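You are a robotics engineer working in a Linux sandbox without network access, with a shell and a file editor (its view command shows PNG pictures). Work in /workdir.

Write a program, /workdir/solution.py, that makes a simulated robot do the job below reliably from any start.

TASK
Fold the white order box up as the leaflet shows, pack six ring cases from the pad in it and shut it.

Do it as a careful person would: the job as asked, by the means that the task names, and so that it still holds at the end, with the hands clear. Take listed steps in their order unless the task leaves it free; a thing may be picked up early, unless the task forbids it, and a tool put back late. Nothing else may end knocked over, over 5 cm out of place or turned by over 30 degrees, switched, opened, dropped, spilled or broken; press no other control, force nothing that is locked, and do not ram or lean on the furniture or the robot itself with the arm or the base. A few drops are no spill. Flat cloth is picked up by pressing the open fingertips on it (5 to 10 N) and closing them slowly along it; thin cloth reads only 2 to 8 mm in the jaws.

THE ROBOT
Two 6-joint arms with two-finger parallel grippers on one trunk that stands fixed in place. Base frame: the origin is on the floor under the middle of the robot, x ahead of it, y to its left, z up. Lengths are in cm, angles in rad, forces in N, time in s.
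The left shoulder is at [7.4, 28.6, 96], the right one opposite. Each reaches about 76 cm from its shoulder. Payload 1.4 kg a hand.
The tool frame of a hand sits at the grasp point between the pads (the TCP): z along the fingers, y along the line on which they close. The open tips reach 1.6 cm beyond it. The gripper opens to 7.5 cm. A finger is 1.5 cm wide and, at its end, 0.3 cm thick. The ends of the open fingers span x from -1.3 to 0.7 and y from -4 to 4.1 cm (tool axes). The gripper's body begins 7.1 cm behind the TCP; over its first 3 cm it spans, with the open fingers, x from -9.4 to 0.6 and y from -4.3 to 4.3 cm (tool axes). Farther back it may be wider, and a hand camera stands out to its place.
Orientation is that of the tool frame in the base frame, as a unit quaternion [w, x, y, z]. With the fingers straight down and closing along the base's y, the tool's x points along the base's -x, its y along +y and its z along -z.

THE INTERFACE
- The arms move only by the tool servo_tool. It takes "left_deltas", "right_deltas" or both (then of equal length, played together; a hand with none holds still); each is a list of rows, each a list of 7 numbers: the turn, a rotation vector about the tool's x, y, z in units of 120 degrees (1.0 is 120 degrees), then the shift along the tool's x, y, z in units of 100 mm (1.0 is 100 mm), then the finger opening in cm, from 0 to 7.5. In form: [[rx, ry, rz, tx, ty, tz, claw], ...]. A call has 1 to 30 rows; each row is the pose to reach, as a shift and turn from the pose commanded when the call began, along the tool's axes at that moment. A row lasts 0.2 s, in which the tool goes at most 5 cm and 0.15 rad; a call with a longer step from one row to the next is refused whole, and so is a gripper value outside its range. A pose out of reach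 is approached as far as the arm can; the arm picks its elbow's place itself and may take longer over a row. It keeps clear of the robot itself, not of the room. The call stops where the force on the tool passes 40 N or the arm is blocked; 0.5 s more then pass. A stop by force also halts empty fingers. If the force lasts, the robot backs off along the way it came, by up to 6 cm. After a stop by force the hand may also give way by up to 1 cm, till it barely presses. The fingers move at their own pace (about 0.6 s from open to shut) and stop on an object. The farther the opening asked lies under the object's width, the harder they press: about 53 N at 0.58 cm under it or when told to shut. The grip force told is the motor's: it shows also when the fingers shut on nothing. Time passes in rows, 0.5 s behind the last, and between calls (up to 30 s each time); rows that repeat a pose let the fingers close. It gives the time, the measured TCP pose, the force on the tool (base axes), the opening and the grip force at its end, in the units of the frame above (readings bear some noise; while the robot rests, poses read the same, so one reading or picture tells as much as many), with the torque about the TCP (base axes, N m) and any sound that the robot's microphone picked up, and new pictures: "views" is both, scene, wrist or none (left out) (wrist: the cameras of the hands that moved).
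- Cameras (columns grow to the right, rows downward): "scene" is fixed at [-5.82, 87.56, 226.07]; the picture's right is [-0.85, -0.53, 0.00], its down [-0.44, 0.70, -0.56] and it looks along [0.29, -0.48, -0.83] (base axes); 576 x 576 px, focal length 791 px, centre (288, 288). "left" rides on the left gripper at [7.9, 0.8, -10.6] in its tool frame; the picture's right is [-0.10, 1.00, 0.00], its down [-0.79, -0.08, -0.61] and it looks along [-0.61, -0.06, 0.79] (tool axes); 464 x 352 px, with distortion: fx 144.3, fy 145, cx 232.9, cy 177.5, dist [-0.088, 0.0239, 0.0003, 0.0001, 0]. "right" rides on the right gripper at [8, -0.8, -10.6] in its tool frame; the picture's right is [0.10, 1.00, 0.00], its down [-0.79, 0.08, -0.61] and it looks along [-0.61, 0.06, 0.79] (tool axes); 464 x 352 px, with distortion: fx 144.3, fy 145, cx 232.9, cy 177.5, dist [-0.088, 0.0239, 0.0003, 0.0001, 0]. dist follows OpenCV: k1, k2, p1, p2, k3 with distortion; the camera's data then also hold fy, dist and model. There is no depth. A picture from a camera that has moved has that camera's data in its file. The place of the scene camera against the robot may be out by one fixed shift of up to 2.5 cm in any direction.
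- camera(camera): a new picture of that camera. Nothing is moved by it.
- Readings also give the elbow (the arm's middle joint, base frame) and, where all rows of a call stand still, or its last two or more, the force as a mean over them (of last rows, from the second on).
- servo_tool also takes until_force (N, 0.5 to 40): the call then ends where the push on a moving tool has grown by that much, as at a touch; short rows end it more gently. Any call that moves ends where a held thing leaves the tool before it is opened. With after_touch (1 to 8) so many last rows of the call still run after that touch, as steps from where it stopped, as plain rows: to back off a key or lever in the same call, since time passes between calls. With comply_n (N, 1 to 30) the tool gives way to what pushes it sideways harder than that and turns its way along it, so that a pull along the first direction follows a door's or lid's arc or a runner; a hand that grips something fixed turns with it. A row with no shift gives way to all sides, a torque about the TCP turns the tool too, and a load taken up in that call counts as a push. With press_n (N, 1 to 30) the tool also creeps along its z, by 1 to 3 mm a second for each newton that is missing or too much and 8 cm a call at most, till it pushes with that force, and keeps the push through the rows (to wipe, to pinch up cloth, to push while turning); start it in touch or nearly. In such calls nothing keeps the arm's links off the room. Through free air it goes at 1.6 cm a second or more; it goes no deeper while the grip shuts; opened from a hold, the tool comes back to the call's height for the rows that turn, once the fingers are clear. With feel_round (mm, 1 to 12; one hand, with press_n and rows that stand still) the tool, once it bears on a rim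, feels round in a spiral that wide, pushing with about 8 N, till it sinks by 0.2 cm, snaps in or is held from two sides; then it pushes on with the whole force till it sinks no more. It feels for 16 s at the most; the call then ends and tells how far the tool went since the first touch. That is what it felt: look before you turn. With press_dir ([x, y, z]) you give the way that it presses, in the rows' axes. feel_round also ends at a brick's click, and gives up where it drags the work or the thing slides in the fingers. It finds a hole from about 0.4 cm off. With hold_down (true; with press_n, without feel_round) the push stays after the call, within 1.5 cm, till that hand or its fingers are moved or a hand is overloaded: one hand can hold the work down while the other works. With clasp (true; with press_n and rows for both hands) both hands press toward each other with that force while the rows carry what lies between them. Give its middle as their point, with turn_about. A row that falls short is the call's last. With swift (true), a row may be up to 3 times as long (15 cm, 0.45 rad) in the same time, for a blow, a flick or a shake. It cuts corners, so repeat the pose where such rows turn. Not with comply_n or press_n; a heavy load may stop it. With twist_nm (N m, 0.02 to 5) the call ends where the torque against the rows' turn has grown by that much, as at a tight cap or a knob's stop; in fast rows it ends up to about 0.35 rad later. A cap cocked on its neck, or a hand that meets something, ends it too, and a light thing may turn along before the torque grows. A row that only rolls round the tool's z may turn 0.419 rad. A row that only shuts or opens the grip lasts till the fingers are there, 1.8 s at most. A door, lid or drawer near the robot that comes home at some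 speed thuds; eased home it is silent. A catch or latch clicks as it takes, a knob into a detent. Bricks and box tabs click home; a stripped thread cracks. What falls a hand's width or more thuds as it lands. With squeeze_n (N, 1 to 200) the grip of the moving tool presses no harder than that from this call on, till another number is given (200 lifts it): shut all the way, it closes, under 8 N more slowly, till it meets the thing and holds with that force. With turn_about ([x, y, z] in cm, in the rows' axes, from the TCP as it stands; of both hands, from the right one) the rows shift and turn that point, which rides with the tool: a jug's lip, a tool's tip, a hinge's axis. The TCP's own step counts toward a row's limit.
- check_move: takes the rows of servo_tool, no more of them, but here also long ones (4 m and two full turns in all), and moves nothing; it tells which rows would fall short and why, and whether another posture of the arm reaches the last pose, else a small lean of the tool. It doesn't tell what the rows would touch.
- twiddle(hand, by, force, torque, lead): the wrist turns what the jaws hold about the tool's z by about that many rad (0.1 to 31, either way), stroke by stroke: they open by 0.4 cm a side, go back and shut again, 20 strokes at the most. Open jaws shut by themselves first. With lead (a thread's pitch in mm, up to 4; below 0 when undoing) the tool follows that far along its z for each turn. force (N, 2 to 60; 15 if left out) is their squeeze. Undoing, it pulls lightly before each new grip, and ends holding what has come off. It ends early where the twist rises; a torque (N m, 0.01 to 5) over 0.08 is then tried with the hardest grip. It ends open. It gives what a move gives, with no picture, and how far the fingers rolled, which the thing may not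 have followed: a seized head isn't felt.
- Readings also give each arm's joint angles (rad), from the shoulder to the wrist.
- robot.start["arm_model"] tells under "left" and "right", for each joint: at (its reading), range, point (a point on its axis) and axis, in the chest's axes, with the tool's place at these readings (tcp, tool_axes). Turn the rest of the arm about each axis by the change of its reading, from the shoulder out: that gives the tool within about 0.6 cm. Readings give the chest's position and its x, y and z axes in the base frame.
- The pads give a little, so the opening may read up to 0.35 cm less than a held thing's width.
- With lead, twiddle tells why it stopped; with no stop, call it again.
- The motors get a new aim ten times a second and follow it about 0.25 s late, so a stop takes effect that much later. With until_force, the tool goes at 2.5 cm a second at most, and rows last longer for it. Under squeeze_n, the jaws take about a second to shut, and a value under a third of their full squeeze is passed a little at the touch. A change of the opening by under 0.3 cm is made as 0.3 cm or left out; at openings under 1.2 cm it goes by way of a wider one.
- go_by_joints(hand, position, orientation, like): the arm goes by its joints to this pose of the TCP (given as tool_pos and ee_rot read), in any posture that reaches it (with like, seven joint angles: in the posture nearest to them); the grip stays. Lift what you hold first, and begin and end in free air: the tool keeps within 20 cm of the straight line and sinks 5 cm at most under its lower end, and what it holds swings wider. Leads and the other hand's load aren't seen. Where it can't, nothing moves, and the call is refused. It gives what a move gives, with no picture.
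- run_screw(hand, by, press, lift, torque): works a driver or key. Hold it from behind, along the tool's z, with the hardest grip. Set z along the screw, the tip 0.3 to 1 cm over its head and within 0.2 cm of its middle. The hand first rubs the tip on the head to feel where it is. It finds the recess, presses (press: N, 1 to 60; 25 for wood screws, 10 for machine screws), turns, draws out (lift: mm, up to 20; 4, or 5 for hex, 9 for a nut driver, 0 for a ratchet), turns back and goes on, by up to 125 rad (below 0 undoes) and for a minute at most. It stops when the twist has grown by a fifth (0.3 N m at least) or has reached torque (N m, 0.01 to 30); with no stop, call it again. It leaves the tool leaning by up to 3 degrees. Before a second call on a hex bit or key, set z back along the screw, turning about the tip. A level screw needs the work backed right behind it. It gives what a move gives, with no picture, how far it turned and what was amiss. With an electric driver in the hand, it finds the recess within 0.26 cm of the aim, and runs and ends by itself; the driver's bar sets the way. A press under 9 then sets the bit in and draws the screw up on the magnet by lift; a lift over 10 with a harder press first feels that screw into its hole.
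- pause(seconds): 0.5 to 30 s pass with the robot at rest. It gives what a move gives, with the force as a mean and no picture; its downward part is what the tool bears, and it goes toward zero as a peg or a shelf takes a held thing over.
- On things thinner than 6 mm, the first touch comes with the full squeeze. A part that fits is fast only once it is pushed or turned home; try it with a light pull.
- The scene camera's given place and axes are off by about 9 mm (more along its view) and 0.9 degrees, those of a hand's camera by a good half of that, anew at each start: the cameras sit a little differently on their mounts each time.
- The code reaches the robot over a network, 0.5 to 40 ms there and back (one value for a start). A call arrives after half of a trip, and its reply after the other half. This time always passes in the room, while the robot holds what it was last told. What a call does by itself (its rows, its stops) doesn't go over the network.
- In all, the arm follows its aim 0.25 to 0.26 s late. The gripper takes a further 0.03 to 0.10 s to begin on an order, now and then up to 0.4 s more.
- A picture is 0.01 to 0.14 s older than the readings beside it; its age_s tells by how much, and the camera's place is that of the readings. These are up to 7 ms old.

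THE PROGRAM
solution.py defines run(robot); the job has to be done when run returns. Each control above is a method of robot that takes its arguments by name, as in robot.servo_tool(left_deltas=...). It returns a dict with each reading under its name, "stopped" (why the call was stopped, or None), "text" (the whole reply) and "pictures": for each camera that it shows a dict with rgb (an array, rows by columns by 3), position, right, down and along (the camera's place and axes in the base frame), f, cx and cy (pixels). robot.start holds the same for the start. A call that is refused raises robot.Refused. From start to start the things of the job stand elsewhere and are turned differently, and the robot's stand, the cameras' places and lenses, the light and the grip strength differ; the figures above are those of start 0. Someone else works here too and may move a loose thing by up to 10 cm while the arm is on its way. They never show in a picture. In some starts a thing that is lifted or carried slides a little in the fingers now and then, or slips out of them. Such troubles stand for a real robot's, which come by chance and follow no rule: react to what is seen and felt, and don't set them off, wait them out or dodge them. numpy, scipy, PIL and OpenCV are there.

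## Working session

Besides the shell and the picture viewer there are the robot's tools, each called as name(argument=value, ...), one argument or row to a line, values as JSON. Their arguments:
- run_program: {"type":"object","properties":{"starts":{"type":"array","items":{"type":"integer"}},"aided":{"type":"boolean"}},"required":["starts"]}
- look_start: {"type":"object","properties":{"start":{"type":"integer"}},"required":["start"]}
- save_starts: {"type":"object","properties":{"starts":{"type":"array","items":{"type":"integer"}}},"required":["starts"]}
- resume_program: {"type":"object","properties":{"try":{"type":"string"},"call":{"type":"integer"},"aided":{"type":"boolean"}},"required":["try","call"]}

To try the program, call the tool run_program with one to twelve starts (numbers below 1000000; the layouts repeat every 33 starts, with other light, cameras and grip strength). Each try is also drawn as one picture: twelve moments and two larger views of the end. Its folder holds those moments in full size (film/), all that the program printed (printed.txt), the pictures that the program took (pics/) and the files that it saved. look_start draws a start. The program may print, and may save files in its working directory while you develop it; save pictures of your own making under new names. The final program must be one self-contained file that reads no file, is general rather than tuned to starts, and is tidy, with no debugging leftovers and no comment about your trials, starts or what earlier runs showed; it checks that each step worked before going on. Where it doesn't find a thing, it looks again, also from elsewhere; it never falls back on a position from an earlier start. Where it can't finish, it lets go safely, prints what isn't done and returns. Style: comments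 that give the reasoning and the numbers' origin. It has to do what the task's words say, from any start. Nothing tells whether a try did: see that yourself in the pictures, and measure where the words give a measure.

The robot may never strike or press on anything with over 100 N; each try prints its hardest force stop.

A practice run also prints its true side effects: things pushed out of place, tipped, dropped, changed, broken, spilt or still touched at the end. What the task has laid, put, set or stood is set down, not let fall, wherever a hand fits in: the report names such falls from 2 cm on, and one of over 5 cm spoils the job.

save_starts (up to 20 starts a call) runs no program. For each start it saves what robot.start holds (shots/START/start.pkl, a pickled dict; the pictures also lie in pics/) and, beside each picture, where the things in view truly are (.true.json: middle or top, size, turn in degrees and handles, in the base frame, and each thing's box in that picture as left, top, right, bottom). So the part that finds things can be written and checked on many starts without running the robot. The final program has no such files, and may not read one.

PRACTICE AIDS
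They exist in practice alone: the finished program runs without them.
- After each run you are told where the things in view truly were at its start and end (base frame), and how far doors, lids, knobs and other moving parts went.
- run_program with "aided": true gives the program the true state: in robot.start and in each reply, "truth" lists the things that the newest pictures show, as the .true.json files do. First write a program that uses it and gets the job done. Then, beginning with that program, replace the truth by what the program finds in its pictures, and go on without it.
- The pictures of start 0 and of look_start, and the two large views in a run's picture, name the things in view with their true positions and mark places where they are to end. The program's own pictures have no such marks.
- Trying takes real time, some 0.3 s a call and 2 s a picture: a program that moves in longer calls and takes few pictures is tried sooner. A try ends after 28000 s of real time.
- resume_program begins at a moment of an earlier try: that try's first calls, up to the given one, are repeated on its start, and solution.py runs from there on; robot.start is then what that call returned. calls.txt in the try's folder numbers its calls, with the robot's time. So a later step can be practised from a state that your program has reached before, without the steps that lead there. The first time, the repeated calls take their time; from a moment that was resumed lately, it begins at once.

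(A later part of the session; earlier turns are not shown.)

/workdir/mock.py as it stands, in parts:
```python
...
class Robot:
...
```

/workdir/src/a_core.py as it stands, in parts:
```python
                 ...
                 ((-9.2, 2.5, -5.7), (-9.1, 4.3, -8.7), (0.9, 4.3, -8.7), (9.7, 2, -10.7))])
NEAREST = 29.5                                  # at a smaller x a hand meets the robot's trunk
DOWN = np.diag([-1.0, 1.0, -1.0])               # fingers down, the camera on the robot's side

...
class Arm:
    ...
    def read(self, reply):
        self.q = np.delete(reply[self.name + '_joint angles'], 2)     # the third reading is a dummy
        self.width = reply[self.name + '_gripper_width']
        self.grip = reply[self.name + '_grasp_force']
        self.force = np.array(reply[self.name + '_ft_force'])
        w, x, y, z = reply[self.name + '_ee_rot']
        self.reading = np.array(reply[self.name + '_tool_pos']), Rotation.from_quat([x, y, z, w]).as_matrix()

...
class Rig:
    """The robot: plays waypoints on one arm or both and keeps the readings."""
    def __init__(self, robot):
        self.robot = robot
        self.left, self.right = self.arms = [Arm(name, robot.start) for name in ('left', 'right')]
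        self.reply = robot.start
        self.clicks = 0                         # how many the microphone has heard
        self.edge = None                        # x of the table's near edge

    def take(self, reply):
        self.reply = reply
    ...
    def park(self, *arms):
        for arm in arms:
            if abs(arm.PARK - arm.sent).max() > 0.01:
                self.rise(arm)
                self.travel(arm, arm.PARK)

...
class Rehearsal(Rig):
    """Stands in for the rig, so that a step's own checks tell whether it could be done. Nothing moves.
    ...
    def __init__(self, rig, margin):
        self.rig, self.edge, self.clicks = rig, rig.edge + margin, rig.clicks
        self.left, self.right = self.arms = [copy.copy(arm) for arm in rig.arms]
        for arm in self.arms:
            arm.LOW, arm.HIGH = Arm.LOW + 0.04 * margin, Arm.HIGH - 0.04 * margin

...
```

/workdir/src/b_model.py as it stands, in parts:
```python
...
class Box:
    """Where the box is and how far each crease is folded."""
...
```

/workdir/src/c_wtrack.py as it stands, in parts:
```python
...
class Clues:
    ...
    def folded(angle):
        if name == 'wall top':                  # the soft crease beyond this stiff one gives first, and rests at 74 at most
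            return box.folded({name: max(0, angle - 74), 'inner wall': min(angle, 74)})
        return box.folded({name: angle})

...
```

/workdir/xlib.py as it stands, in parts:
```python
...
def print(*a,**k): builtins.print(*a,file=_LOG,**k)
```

View /workdir/runs/095_start41/film.png

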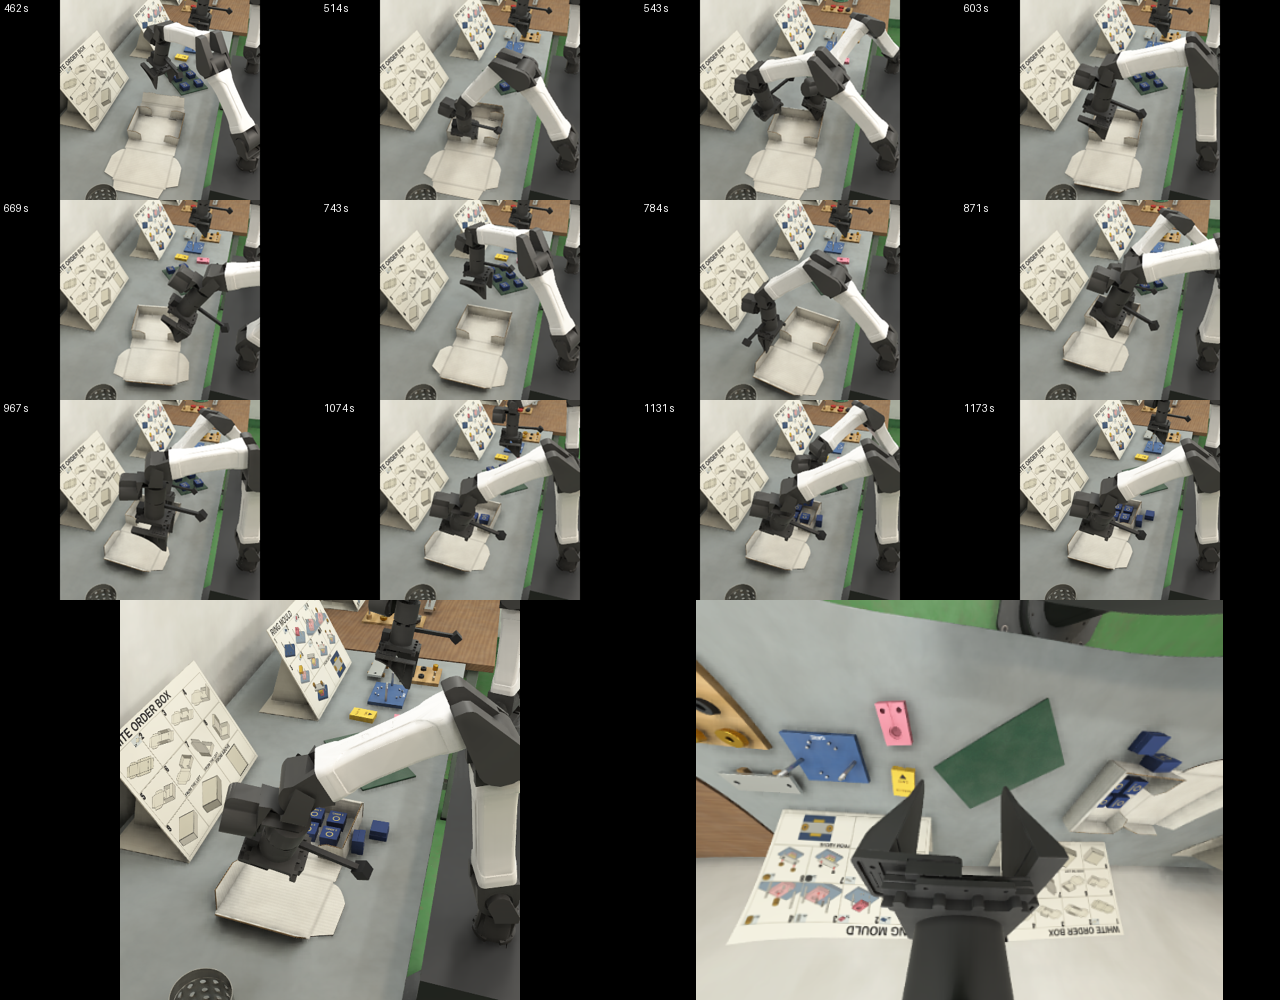

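```bash
cd /workdir; export OMP_NUM_THREADS=1 OPENBLAS_NUM_THREADS=1; python3 - <<'E'
import re
def edit(p,*pairs):
    s=open(p).read()
    for a,b in pairs:
        assert a in s,(p,a); s=s.replace(a,b)
    open(p,'w').write(s)
edit('src/a_core.py',("NEAREST = 29.5                                  # at a smaller x a hand meets the robot's trunk\n",""),
 ("        self.edge = None                        # x of the table's near edge\n","        self.edge = None                        # x of the table's near edge\n        self.nearest = 29.5                     # at a smaller x a hand meets the robot's trunk\n"),
 ("self.rig, self.edge, self.clicks = rig, rig.edge + margin, rig.clicks","self.rig, self.edge, self.nearest, self.clicks = rig, rig.edge + margin, rig.nearest + margin, rig.clicks"))
for p in ('src/d_crease.py','src/c_xsurvey.py'):
    s=open(p).read().replace('NEAREST','rig.nearest'); open(p,'w').write(s)
E
grep -n NEAREST src/*.py; ./mk.sh exp40.py; cat > t79.py <<'E'
from mock import S, Robot
from functools import partial
import io; S._LOG=io.StringIO(); S.report=lambda *a: None
R=Robot(8); rig=S.Rig(R); rig.edge=18.5; rig.park(*rig.arms)
def ok(step,box):
    try: step(S.Rehearsal(rig,0.5),box.folded({})); return True
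    except S.OutOfReach: return False
for y in (11,19):
 for x in (39.5,41,42.5,44,45.5,47):
  row=[]
  for yaw in (-24,-16,-8,0,8,16):
    box=S.Box(x,y,yaw,S.LOCKED|{'lid flap':45}); s=''
    for ch,step in (('f',partial(S.lift,name='lid flap')),('l',partial(S.roll_onto,name='left lid wing')),('r',partial(S.roll_onto,name='right lid wing')),('L',partial(S.overbend,name='left lid wing')),('R',partial(S.overbend,name='right lid wing'))):
        s+=ch if ok(step,box) else '.'
    row.append(s)
  print(y,x,*row)
E
python3 t79.py
```

```text
11 39.5 fl.LR flrLR flrLR f.r.R f.r.R ..r.R
11 41 fl.LR flrLR flrLR f.rLR f.r.R ..r.R
11 42.5 fl.L. fl.L. flrLR f.rLR f.rLR f.r.R
11 44 fl.L. fl.L. flrL. flrLR f.rLR f.r.R
11 45.5 .l.L. fl.L. flrL. flrLR f.rLR f.rLR
11 47 .l.L. fl.L. fl.L. flrL. f.rLR f.rLR
19 39.5 fl..R flrLR flrLR f.r.R f.r.R ..r.R
19 41 fl..R fl.LR flrLR f.rLR f.r.R ..r.R
19 42.5 .l..R fl.LR flrLR f.rLR f.rLR f.r.R
19 44 .l... fl.LR fl.LR flrLR f.rLR f.r.R
19 45.5 .l... fl.L. fl.L. flrLR f.rLR f.rLR
19 47 .l... .l.L. fl.L. flrL. flrLR f.rLR
```

```bash
cd /workdir && ls && wc -l src/* && cat mk.sh && cat exp40.py
```

```text
__pycache__
coll.py
data.py
dev.py
exp17.py
exp18.py
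exp19.py
exp20.py
exp21.py
exp22.py
exp23.py
exp24.py
exp25.py
exp26.py
exp27.py
exp28.py
exp29.py
exp30.py
exp31.py
exp32.py
exp33.py
exp34.py
exp35.py
exp40.py
exp41.py
exp42.py
exp43.py
lg.sh
lib.py
mk.sh
mock.py
mock2.py
old
pics
runs
sheet.py
shots
solution.py
src
src_083
src_085
src_087
src_090
start0
t20.py
t21.py
t22.py
t23.py
t3.py
t30.py
t31.py
t40.py
t41.py
t42.py
t43.py
t44.py
t45.py
t50.py
t51.py
t52.py
t53.py
t54.py
t55.py
t56.py
t57.py
t58.py
t60.py
t61.py
t62.py
t63.py
t64.py
t65.py
t66.py
t67.py
t68.py
t69.py
t70.py
t71.py
t72.py
t73.py
t74.py
t75.py
t76.py
t77.py
t78.py
t79.py
tmp
tools.py
vis.py
xlib.py
   327 src/a_core.py
   102 src/b_model.py
   142 src/c_vis.py
    99 src/c_wfind.py
   293 src/c_wtrack.py
   137 src/c_xsurvey.py
   208 src/d_crease.py
   181 src/f_tray.py
   130 src/g_lid.py
    61 src/h_pack.py
   370 src/j_job.py
  2050 total
#!/bin/bash
# dev build: library + dev hooks + experiment
cat src/[a-y]_*.py dev.py $1 > solution.py; python3 -m py_compile solution.py


def run(robot):
    DEV['limit'] = 1000
    main(Spy(robot))
```

```bash
cd /workdir && cp -r src src_096 && cat src/j_job.py
```

```text
# ----------------------------------------------------------------------------------------------- job

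class Job:
    """The steps of the leaflet, each checked in pictures and repeated where it has not worked."""

    def __init__(self, rig):
        self.rig, self.left, self.right = rig, rig.left, rig.right
        self.box = self.pad = self.farthest = None
        self.home = 14                          # the y at which the box suits both arms best
        self.loose = SIDES + STRIP[1:]          # the creases that are being worked on
        self.seen = False                       # whether the box was looked at since it was last touched
        self.locked = False                     # whether the front wall is home
        self.unsuited = {}                      # for each step, the places where it was out of reach after all

    # ---- looking

    def fit(self, views, loose):
        """The box as some views show it, and the share of its edges that they confirm.

        At the right place that is 0.35 to 0.75, by the light and the camera. At a wrong one it stays under 0.35.
        """
        clues, boxes = [Clues(view, self.farthest) for view in views], []
        for reach, swing in ((4, 12), (13, 30)):
            boxes += [follow(self.box, clues, loose, reach, swing)]
            if 'front wall' in loose and self.rig.clicks:
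                boxes += [follow(self.box.folded(LOCKED), clues, BACK_EARS, reach, swing)]
            box = max(boxes, key=lambda box: sum(clue.score(box, PANELS) for clue in clues))
            share, count = agreement(box, clues)
            report('fit', self.box, box, loose, share, count)
            if share > 0.4 and count > 40 * len(views):
                break
        return box, share * (count > 40 * len(views))

    def look(self, arm=None):
        """Find the box and the angles of its loose creases. What is doubtful or unexpected has to be seen twice."""
        if self.seen:
            return self.box.angles
        if not arm:
            arm = self.left
            self.rig.park(self.right)
        views, earlier = [], None
        for pair in islice(outlooks(self.rig, arm, self.box, self.loose), 6):
            for waypoint in pair:
                self.rig.travel(arm, waypoint)
                views += [self.rig.view(arm)]
            keep('look', views[-2:], self.box)
            box, share = self.fit(views[-2:], self.loose)
            if share > 0.4 and apart(box, self.box) < 3.5 and all(abs(box.angles[n] - self.box.angles[n]) < 35 for n in PANELS):
                self.box, self.seen = box, True
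            elif share > 0.3 and earlier and apart(box, earlier) < 1.5:
                self.box = self.box.moved(box.x, box.y, box.yaw)
                self.box, self.seen = self.fit(views[-4:], self.loose)[0], True
            if self.seen:
                return self.box.angles
            earlier = box if share > 0.3 else None
        raise Trouble('the box is not to be seen')

    def look_for_pad(self):
        """Find the pad's outline, which the box has to keep off."""
        views = []
        for y in (-12, -27, -42, 3, 18):
            views += [overview(self.rig, self.right, np.array([max(38, self.rig.edge + 11), y, TABLE + 19]))]
            self.pad = find_pad(views, self.rig.edge)
            if len(views) > 1 and self.pad is not None:
                log('pad', self.pad.round(1).tolist())
                return self.rig.park(self.right)
        raise Trouble('the pad is not to be seen')

    # ---- making room

    def room(self, box):
        """How far the box could move toward the pad, and how far away from the robot."""
        points = box.rim()
        rim = np.concatenate([np.linspace(a, b, 25) for a, b in zip(self.pad, np.roll(self.pad, 1, 0))])
        low = points[points[:, 2] < TABLE + 3.6, None, :2] - rim              # lower than the cases' tops
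        # Behind the box stands its leaflet. The table is taken to be free only as far as the blank lay, or 57 cm.
        return np.min(low[..., 1], where=abs(low[..., 0]) < 2, initial=99), self.farthest - points[:, 0].max()

    def suits(self, box, steps, margin):
        to_pad, to_leaflet = self.room(box)
        if to_pad < self.pad_room - 1.5 * (1 - margin) or to_leaflet < 1.5 * (margin - 1) or box.x < self.rig.edge + 6:
            return False
        if min(box.y - self.home, to_pad - self.pad_room) > 4:        # other things stand at the table's left end
            return False
        try:
            for step in steps:
                step(Rehearsal(self.rig, margin), box.folded({}))
        except OutOfReach:
            return False
        return True

    @property
    def pad_room(self):
        return 1.6 if self.locked else 4     # until the front is locked a hand works in front of it

    def best_place(self, steps, unsuited):
        """The place nearest to the usual one at which the steps can be done."""
        usual, places = max(41, self.rig.edge + 9.5), []
        for x, yaw in product(usual + np.arange(-6, 9.1, 1.5), range(-32, 33, 8)):
            least = self.home - self.room(self.box.moved(x, self.home, yaw))[0] + self.pad_room + 0.01
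            places += [self.box.moved(x, y, yaw) for y in {max(y, least) for y in (self.home - 6, self.home)}]
        places = [box for box in places if all(apart(box, other) > 2.5 for other in unsuited)]
        places.sort(key=lambda box: abs(box.x - usual) + 0.4 * abs(box.y - self.home) + 0.15 * abs(box.yaw))
        return need(next((box for margin in (1, 0.3) for box in places if self.suits(box, steps, margin)), None), 'every place for the box')

    def slide_to(self, goal):
        """Slide the box to a place, or a part of the way."""
        box = self.box
        if box.yaw - goal.yaw > 70:             # a half turn goes by stages, with the lid passing on the robot's side
            goal = box.moved(self.rig.edge + 16, max(box.y, self.home), box.yaw - 60)
        path = []
        for place in np.linspace([box.x, box.y, box.yaw], [goal.x, goal.y, goal.yaw], 3 + int(apart(box, goal)))[1:]:
            path += [box.moved(*place)]
            path[-1].y += np.clip(1 - self.room(path[-1])[0], 0, len(path))
        handles = sorted(SIDES, key=lambda name: -box.angles[name])
        for step in [partial(carry, path=path)] + [partial(lift, name=name) for name in handles if box.angles[name] < 12] + [
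                partial(carry, path=path[:len(path) // 2])]:
            try:
                return step(self.rig, box)
            except OutOfReach:
                continue
        raise Trouble('the box cannot be moved')

    def place(self, *steps, unsuited=()):
        """Bring the box to where these steps can be done, unless it is there."""
        for _ in range(10):
            self.rig.park(self.right, self.left)
            if all(apart(self.box, other) > 1.2 for other in unsuited) and self.suits(self.box, steps, 0):
                return
            goal = self.best_place(steps, unsuited)
            log('place', self.box.x, self.box.y, self.box.yaw, '->', goal.x, goal.y, goal.yaw)
            self.look()
            self.slide_to(goal)
            self.seen = False
            self.look()
        raise Trouble('the box could not be put in a place to work at')

    def place_for_sides(self, names, *steps):
        """The less the hand can lean over a side wall, the more it drags the box instead of folding the wall."""
        try:
            self.place(*[partial(overbend, name=name, least_lean=48) for name in names], *steps)
        except OutOfReach:
            self.place(*[partial(overbend, name=name) for name in names], *steps)

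    def attempt(self, step, **options):
        """Do a step. If it turns out to be out of reach, move the box instead."""
        self.seen = False
        try:
            step(self.rig, self.box, **options)
            return True
        except OutOfReach as why:
            log('  cannot', step.__name__, why)
            unsuited = self.unsuited.setdefault((step, str(options)), [])
            unsuited += [self.box.folded({})]
            self.place(partial(step, **options), unsuited=unsuited)
            return False

    # ---- the leaflet's steps

    def start_panel(self, name, goal):
        """Get a flat panel off the table, up to an angle of `goal`."""
        for _ in range(10):
            angle = self.look()[name]
            if angle > goal:
                return
            self.attempt(stand if angle > 9 else roll_onto if name in WINGS else lift, name=name)
        raise Trouble(f'the {name} does not come off the table')

    def fold_square(self, name, goal):
        """Fold a panel until it rests about square."""
        for _ in range(8):
            self.start_panel(name, 15)
            if self.box.angles[name] > goal:
                return
            if name in SIDES:
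                self.place_for_sides([name])
            goal -= 1.5 * self.attempt(overbend, name=name)       # further tries gain less and less
        raise Trouble(f'the {name} does not stay up')

    def set_ears(self, names, goal):
        for slack in (0, 0, 0, 2, 4, 6, 8, 10):
            angles = self.look()
            open_ones = [name for name in names if angles[name] < goal - slack]
            if not open_ones:
                return
            self.attempt(fold_ears, names=open_ones)
        raise Trouble('the ears do not stay folded in')

    def close_front(self):
        """Roll the front strip over the ears. The sides have to stand square, or the ears' tops wedge in the fold."""
        self.loose = SIDES + FRONT_EARS + BACK_EARS + STRIP
        upright = dict.fromkeys(SIDES, 84)
        for _ in range(16):
            angles = self.look()
            leaning = [name for name in SIDES if angles[name] < upright[name]]
            if angles['front wall'] > 75:       # unless it is locked, it springs back to about 50
                self.box, self.locked = self.box.folded(LOCKED), True
                return
            if min(angles[name] for name in FRONT_EARS) < 65:
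                self.set_ears(FRONT_EARS, 74)
            elif leaning:                       # folding an ear pulls its side wall outward
                for name in leaning:
                    upright[name] -= 3 * self.attempt(stand, name=name)
            elif sum(angles[name] for name in STRIP) < 9:
                self.attempt(lift, name='inner wall')
            else:
                self.attempt(raise_front if angles['front wall'] < 32 else lock_front)
        raise Trouble('the front wall does not lock')

    def raise_lid(self):
        def all_at_the_lid(rig, box):
            for step in (start_lid, raise_back, packing_plan, shut_lid):
                step(rig, box)

        for goal in (84, 90, 93):
            self.set_ears(BACK_EARS, goal)      # the back wall would jam on them
            self.place(all_at_the_lid)
            for _ in range(4):
                angles = self.look()
                if angles['back wall'] + angles['lid'] < 5:
                    if self.attempt(start_lid):
                        self.loose = BACK_EARS + COVER
                elif self.attempt(raise_back):
                    break
            if self.look(self.right)['back wall'] > 25:
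                return
        raise Trouble('the back wall does not stay up')

    def fold_tray(self):
        self.place_for_sides(SIDES, partial(lift, name='inner wall'))
        for name in sorted(SIDES, key=lambda name: -self.box.angles[name]):
            self.loose += [ear for ear in FRONT_EARS + BACK_EARS if PANELS[ear][0] == name]
            self.fold_square(name, 86)
        self.start_panel('inner wall', 10)
        self.set_ears(BACK_EARS, 86)
        self.set_ears(FRONT_EARS, 76)
        self.close_front()

    def fold_cover(self):
        self.loose, self.seen, self.home = BACK_EARS + WINGS + ['lid flap'], False, 11
        self.place(partial(lift, name='lid flap'))
        self.start_panel('lid flap', 38)
        for name in WINGS:
            self.start_panel(name, 9)
        for name in WINGS:
            self.fold_square(name, 83)
        log('WINGS DONE')
        self.home = 4
        self.raise_lid()

    # ---- packing and shutting

    def cases_in(self, view):
        """The ring cases that a view shows in the box and those outside it, each as centre and yaw."""
        inside, outside = [], []
        for centre, yaw, score in find_cases(view):
            X, Y, _ = self.box.local(centre)
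            off_pad = -cv2.pointPolygonTest(self.pad, centre[:2].tolist(), True)
            if abs(X) < SIDE_X and abs(Y) < BACK_Y:
                inside += [(centre, yaw)]
            elif off_pad < 1 or score > 0.6 and (off_pad < 12 or np.hypot(X, Y) < 25):        # other things are blue, too
                outside += [(centre, yaw)]
        return inside, outside

    def next_case(self):
        """The case outside the box that is nearest to the arm, so that the hand's camera passes over none."""
        middle = np.r_[self.pad.mean(0), TABLE + 17]
        for point in (middle - [7, 0, 0], middle + [-12, 10, 0], middle + [2, -6, 0], self.box.at(-8, -14, 19), self.box.at(8, -12, 19)):
            cases = self.cases_in(overview(self.rig, self.right, point))[1]
            if cases:
                return min(cases, key=lambda case: np.linalg.norm(case[0] - self.right.root))

    def pack_one(self, centre, yaw, index):
        """Try to bring a case to the place with this index. True if it was held until it stood there."""
        rig, arm = self.rig, self.right
        for _ in range(3):                      # look again from close by, in case it has been moved
            heading, slant, there = choose_grip(arm, centre, yaw, packing_plan(rig, self.box)[index][2])
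            rig.travel(arm, case_grip(arm, centre, heading, slant, OPEN, 7))
            cases = self.cases_in(rig.view(arm))[1]
            if not cases:
                return False
            before, (centre, yaw) = centre, min(cases, key=lambda case: np.linalg.norm(case[0] - centre))
            if np.linalg.norm(centre - before) < 2:
                break
        heading, slant, there = choose_grip(arm, centre, yaw, packing_plan(rig, self.box)[index][2])
        report('case', centre, yaw, heading, slant, there)
        if not pick_case(rig, centre, heading, slant):
            return False
        for rise in (6.2, 7.5, 6.2):
            place, heading, _ = packing_plan(rig, self.box)[index]
            rig.travel(arm, case_grip(arm, place, heading, there, CASE - 0.4, rise))
            if not holds_case(arm):
                return False
            before, view = self.box, rig.view(arm)
            keep('over', [view], self.box)
            box, share = self.fit([view], [])
            if share > 0.3 and apart(box, before) < 1:          # two views found it better than this one can
                break
            self.box = box if share > 0.4 else before
        set_case(rig, *packing_plan(rig, self.box)[index][:2], there)
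        return True

    def count_cases(self):
        """The centres of the cases in the box."""
        self.seen = False
        self.look(self.right)
        views = [overview(self.rig, self.right, self.box.at(X, -1, 17)) for X in (7, 1)]
        keep('count', views, self.box)
        centres = []
        for centre, _ in sum((self.cases_in(view)[0] for view in views), []):
            if all(np.linalg.norm(centre - other) > 3 for other in centres):
                centres += [centre]
        return centres

    def pack(self):
        free, set_down, self.loose = list(range(6)), 0, COVER
        for _ in range(14):
            case = self.next_case()
            if case and free and self.pack_one(*case, free[0]):
                free, set_down = free[1:], set_down + 1
                if free:
                    continue
            centres = self.count_cases()        # one may have slipped from the fingers into the box
            log('count', [self.box.local(centre)[:2].round(1).tolist() for centre in centres])
            if len(centres) >= 6 or set_down >= 6 and not case:
                return
            free = [i for i, (place, *_) in enumerate(packing_plan(self.rig, self.box))
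                    if all(abs(self.box.axes.T @ (centre - place)).max() > 4.3 for centre in centres)]
        raise Trouble('not all six ring cases are in the box')

    def shut(self):
        for _ in range(4):
            self.rig.park(self.right)
            shut_lid(self.rig, self.box)
            self.seen = False
            angles = self.look(self.right)
            if min(angles['back wall'], angles['lid']) > 80:
                return
        raise Trouble('the lid does not stay shut')

    def prepare(self):
        self.box = survey(self.rig)
        self.look_for_pad()
        self.farthest = 0
        self.farthest = max(57, self.rig.edge + 31, -self.room(self.box)[1])


def apart(a, b):
    """How far, roughly, the walls of one box are from those of another."""
    return np.hypot(a.x - b.x, a.y - b.y) + abs(a.yaw - b.yaw) / 4


def main(robot):
    job = Job(Rig(robot))
    stages = [('finding the things', job.prepare), ('folding the tray', job.fold_tray), ('folding the lid', job.fold_cover),
              ('packing', job.pack), ('shutting', job.shut)]
    try:
        while stages:
            stages[0][1]()
            log('DONE', stages[0][0])
            stages.pop(0)
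    except (Trouble, robot.Refused) as trouble:
        print(f'Not done: {", ".join(name for name, _ in stages)}, because {trouble}.')
    for arm in job.rig.arms:
        try:
            job.rig.park(arm)
        except (Trouble, robot.Refused) as trouble:
            print(f'The {arm.name} hand is not parked, because {trouble}.')
```

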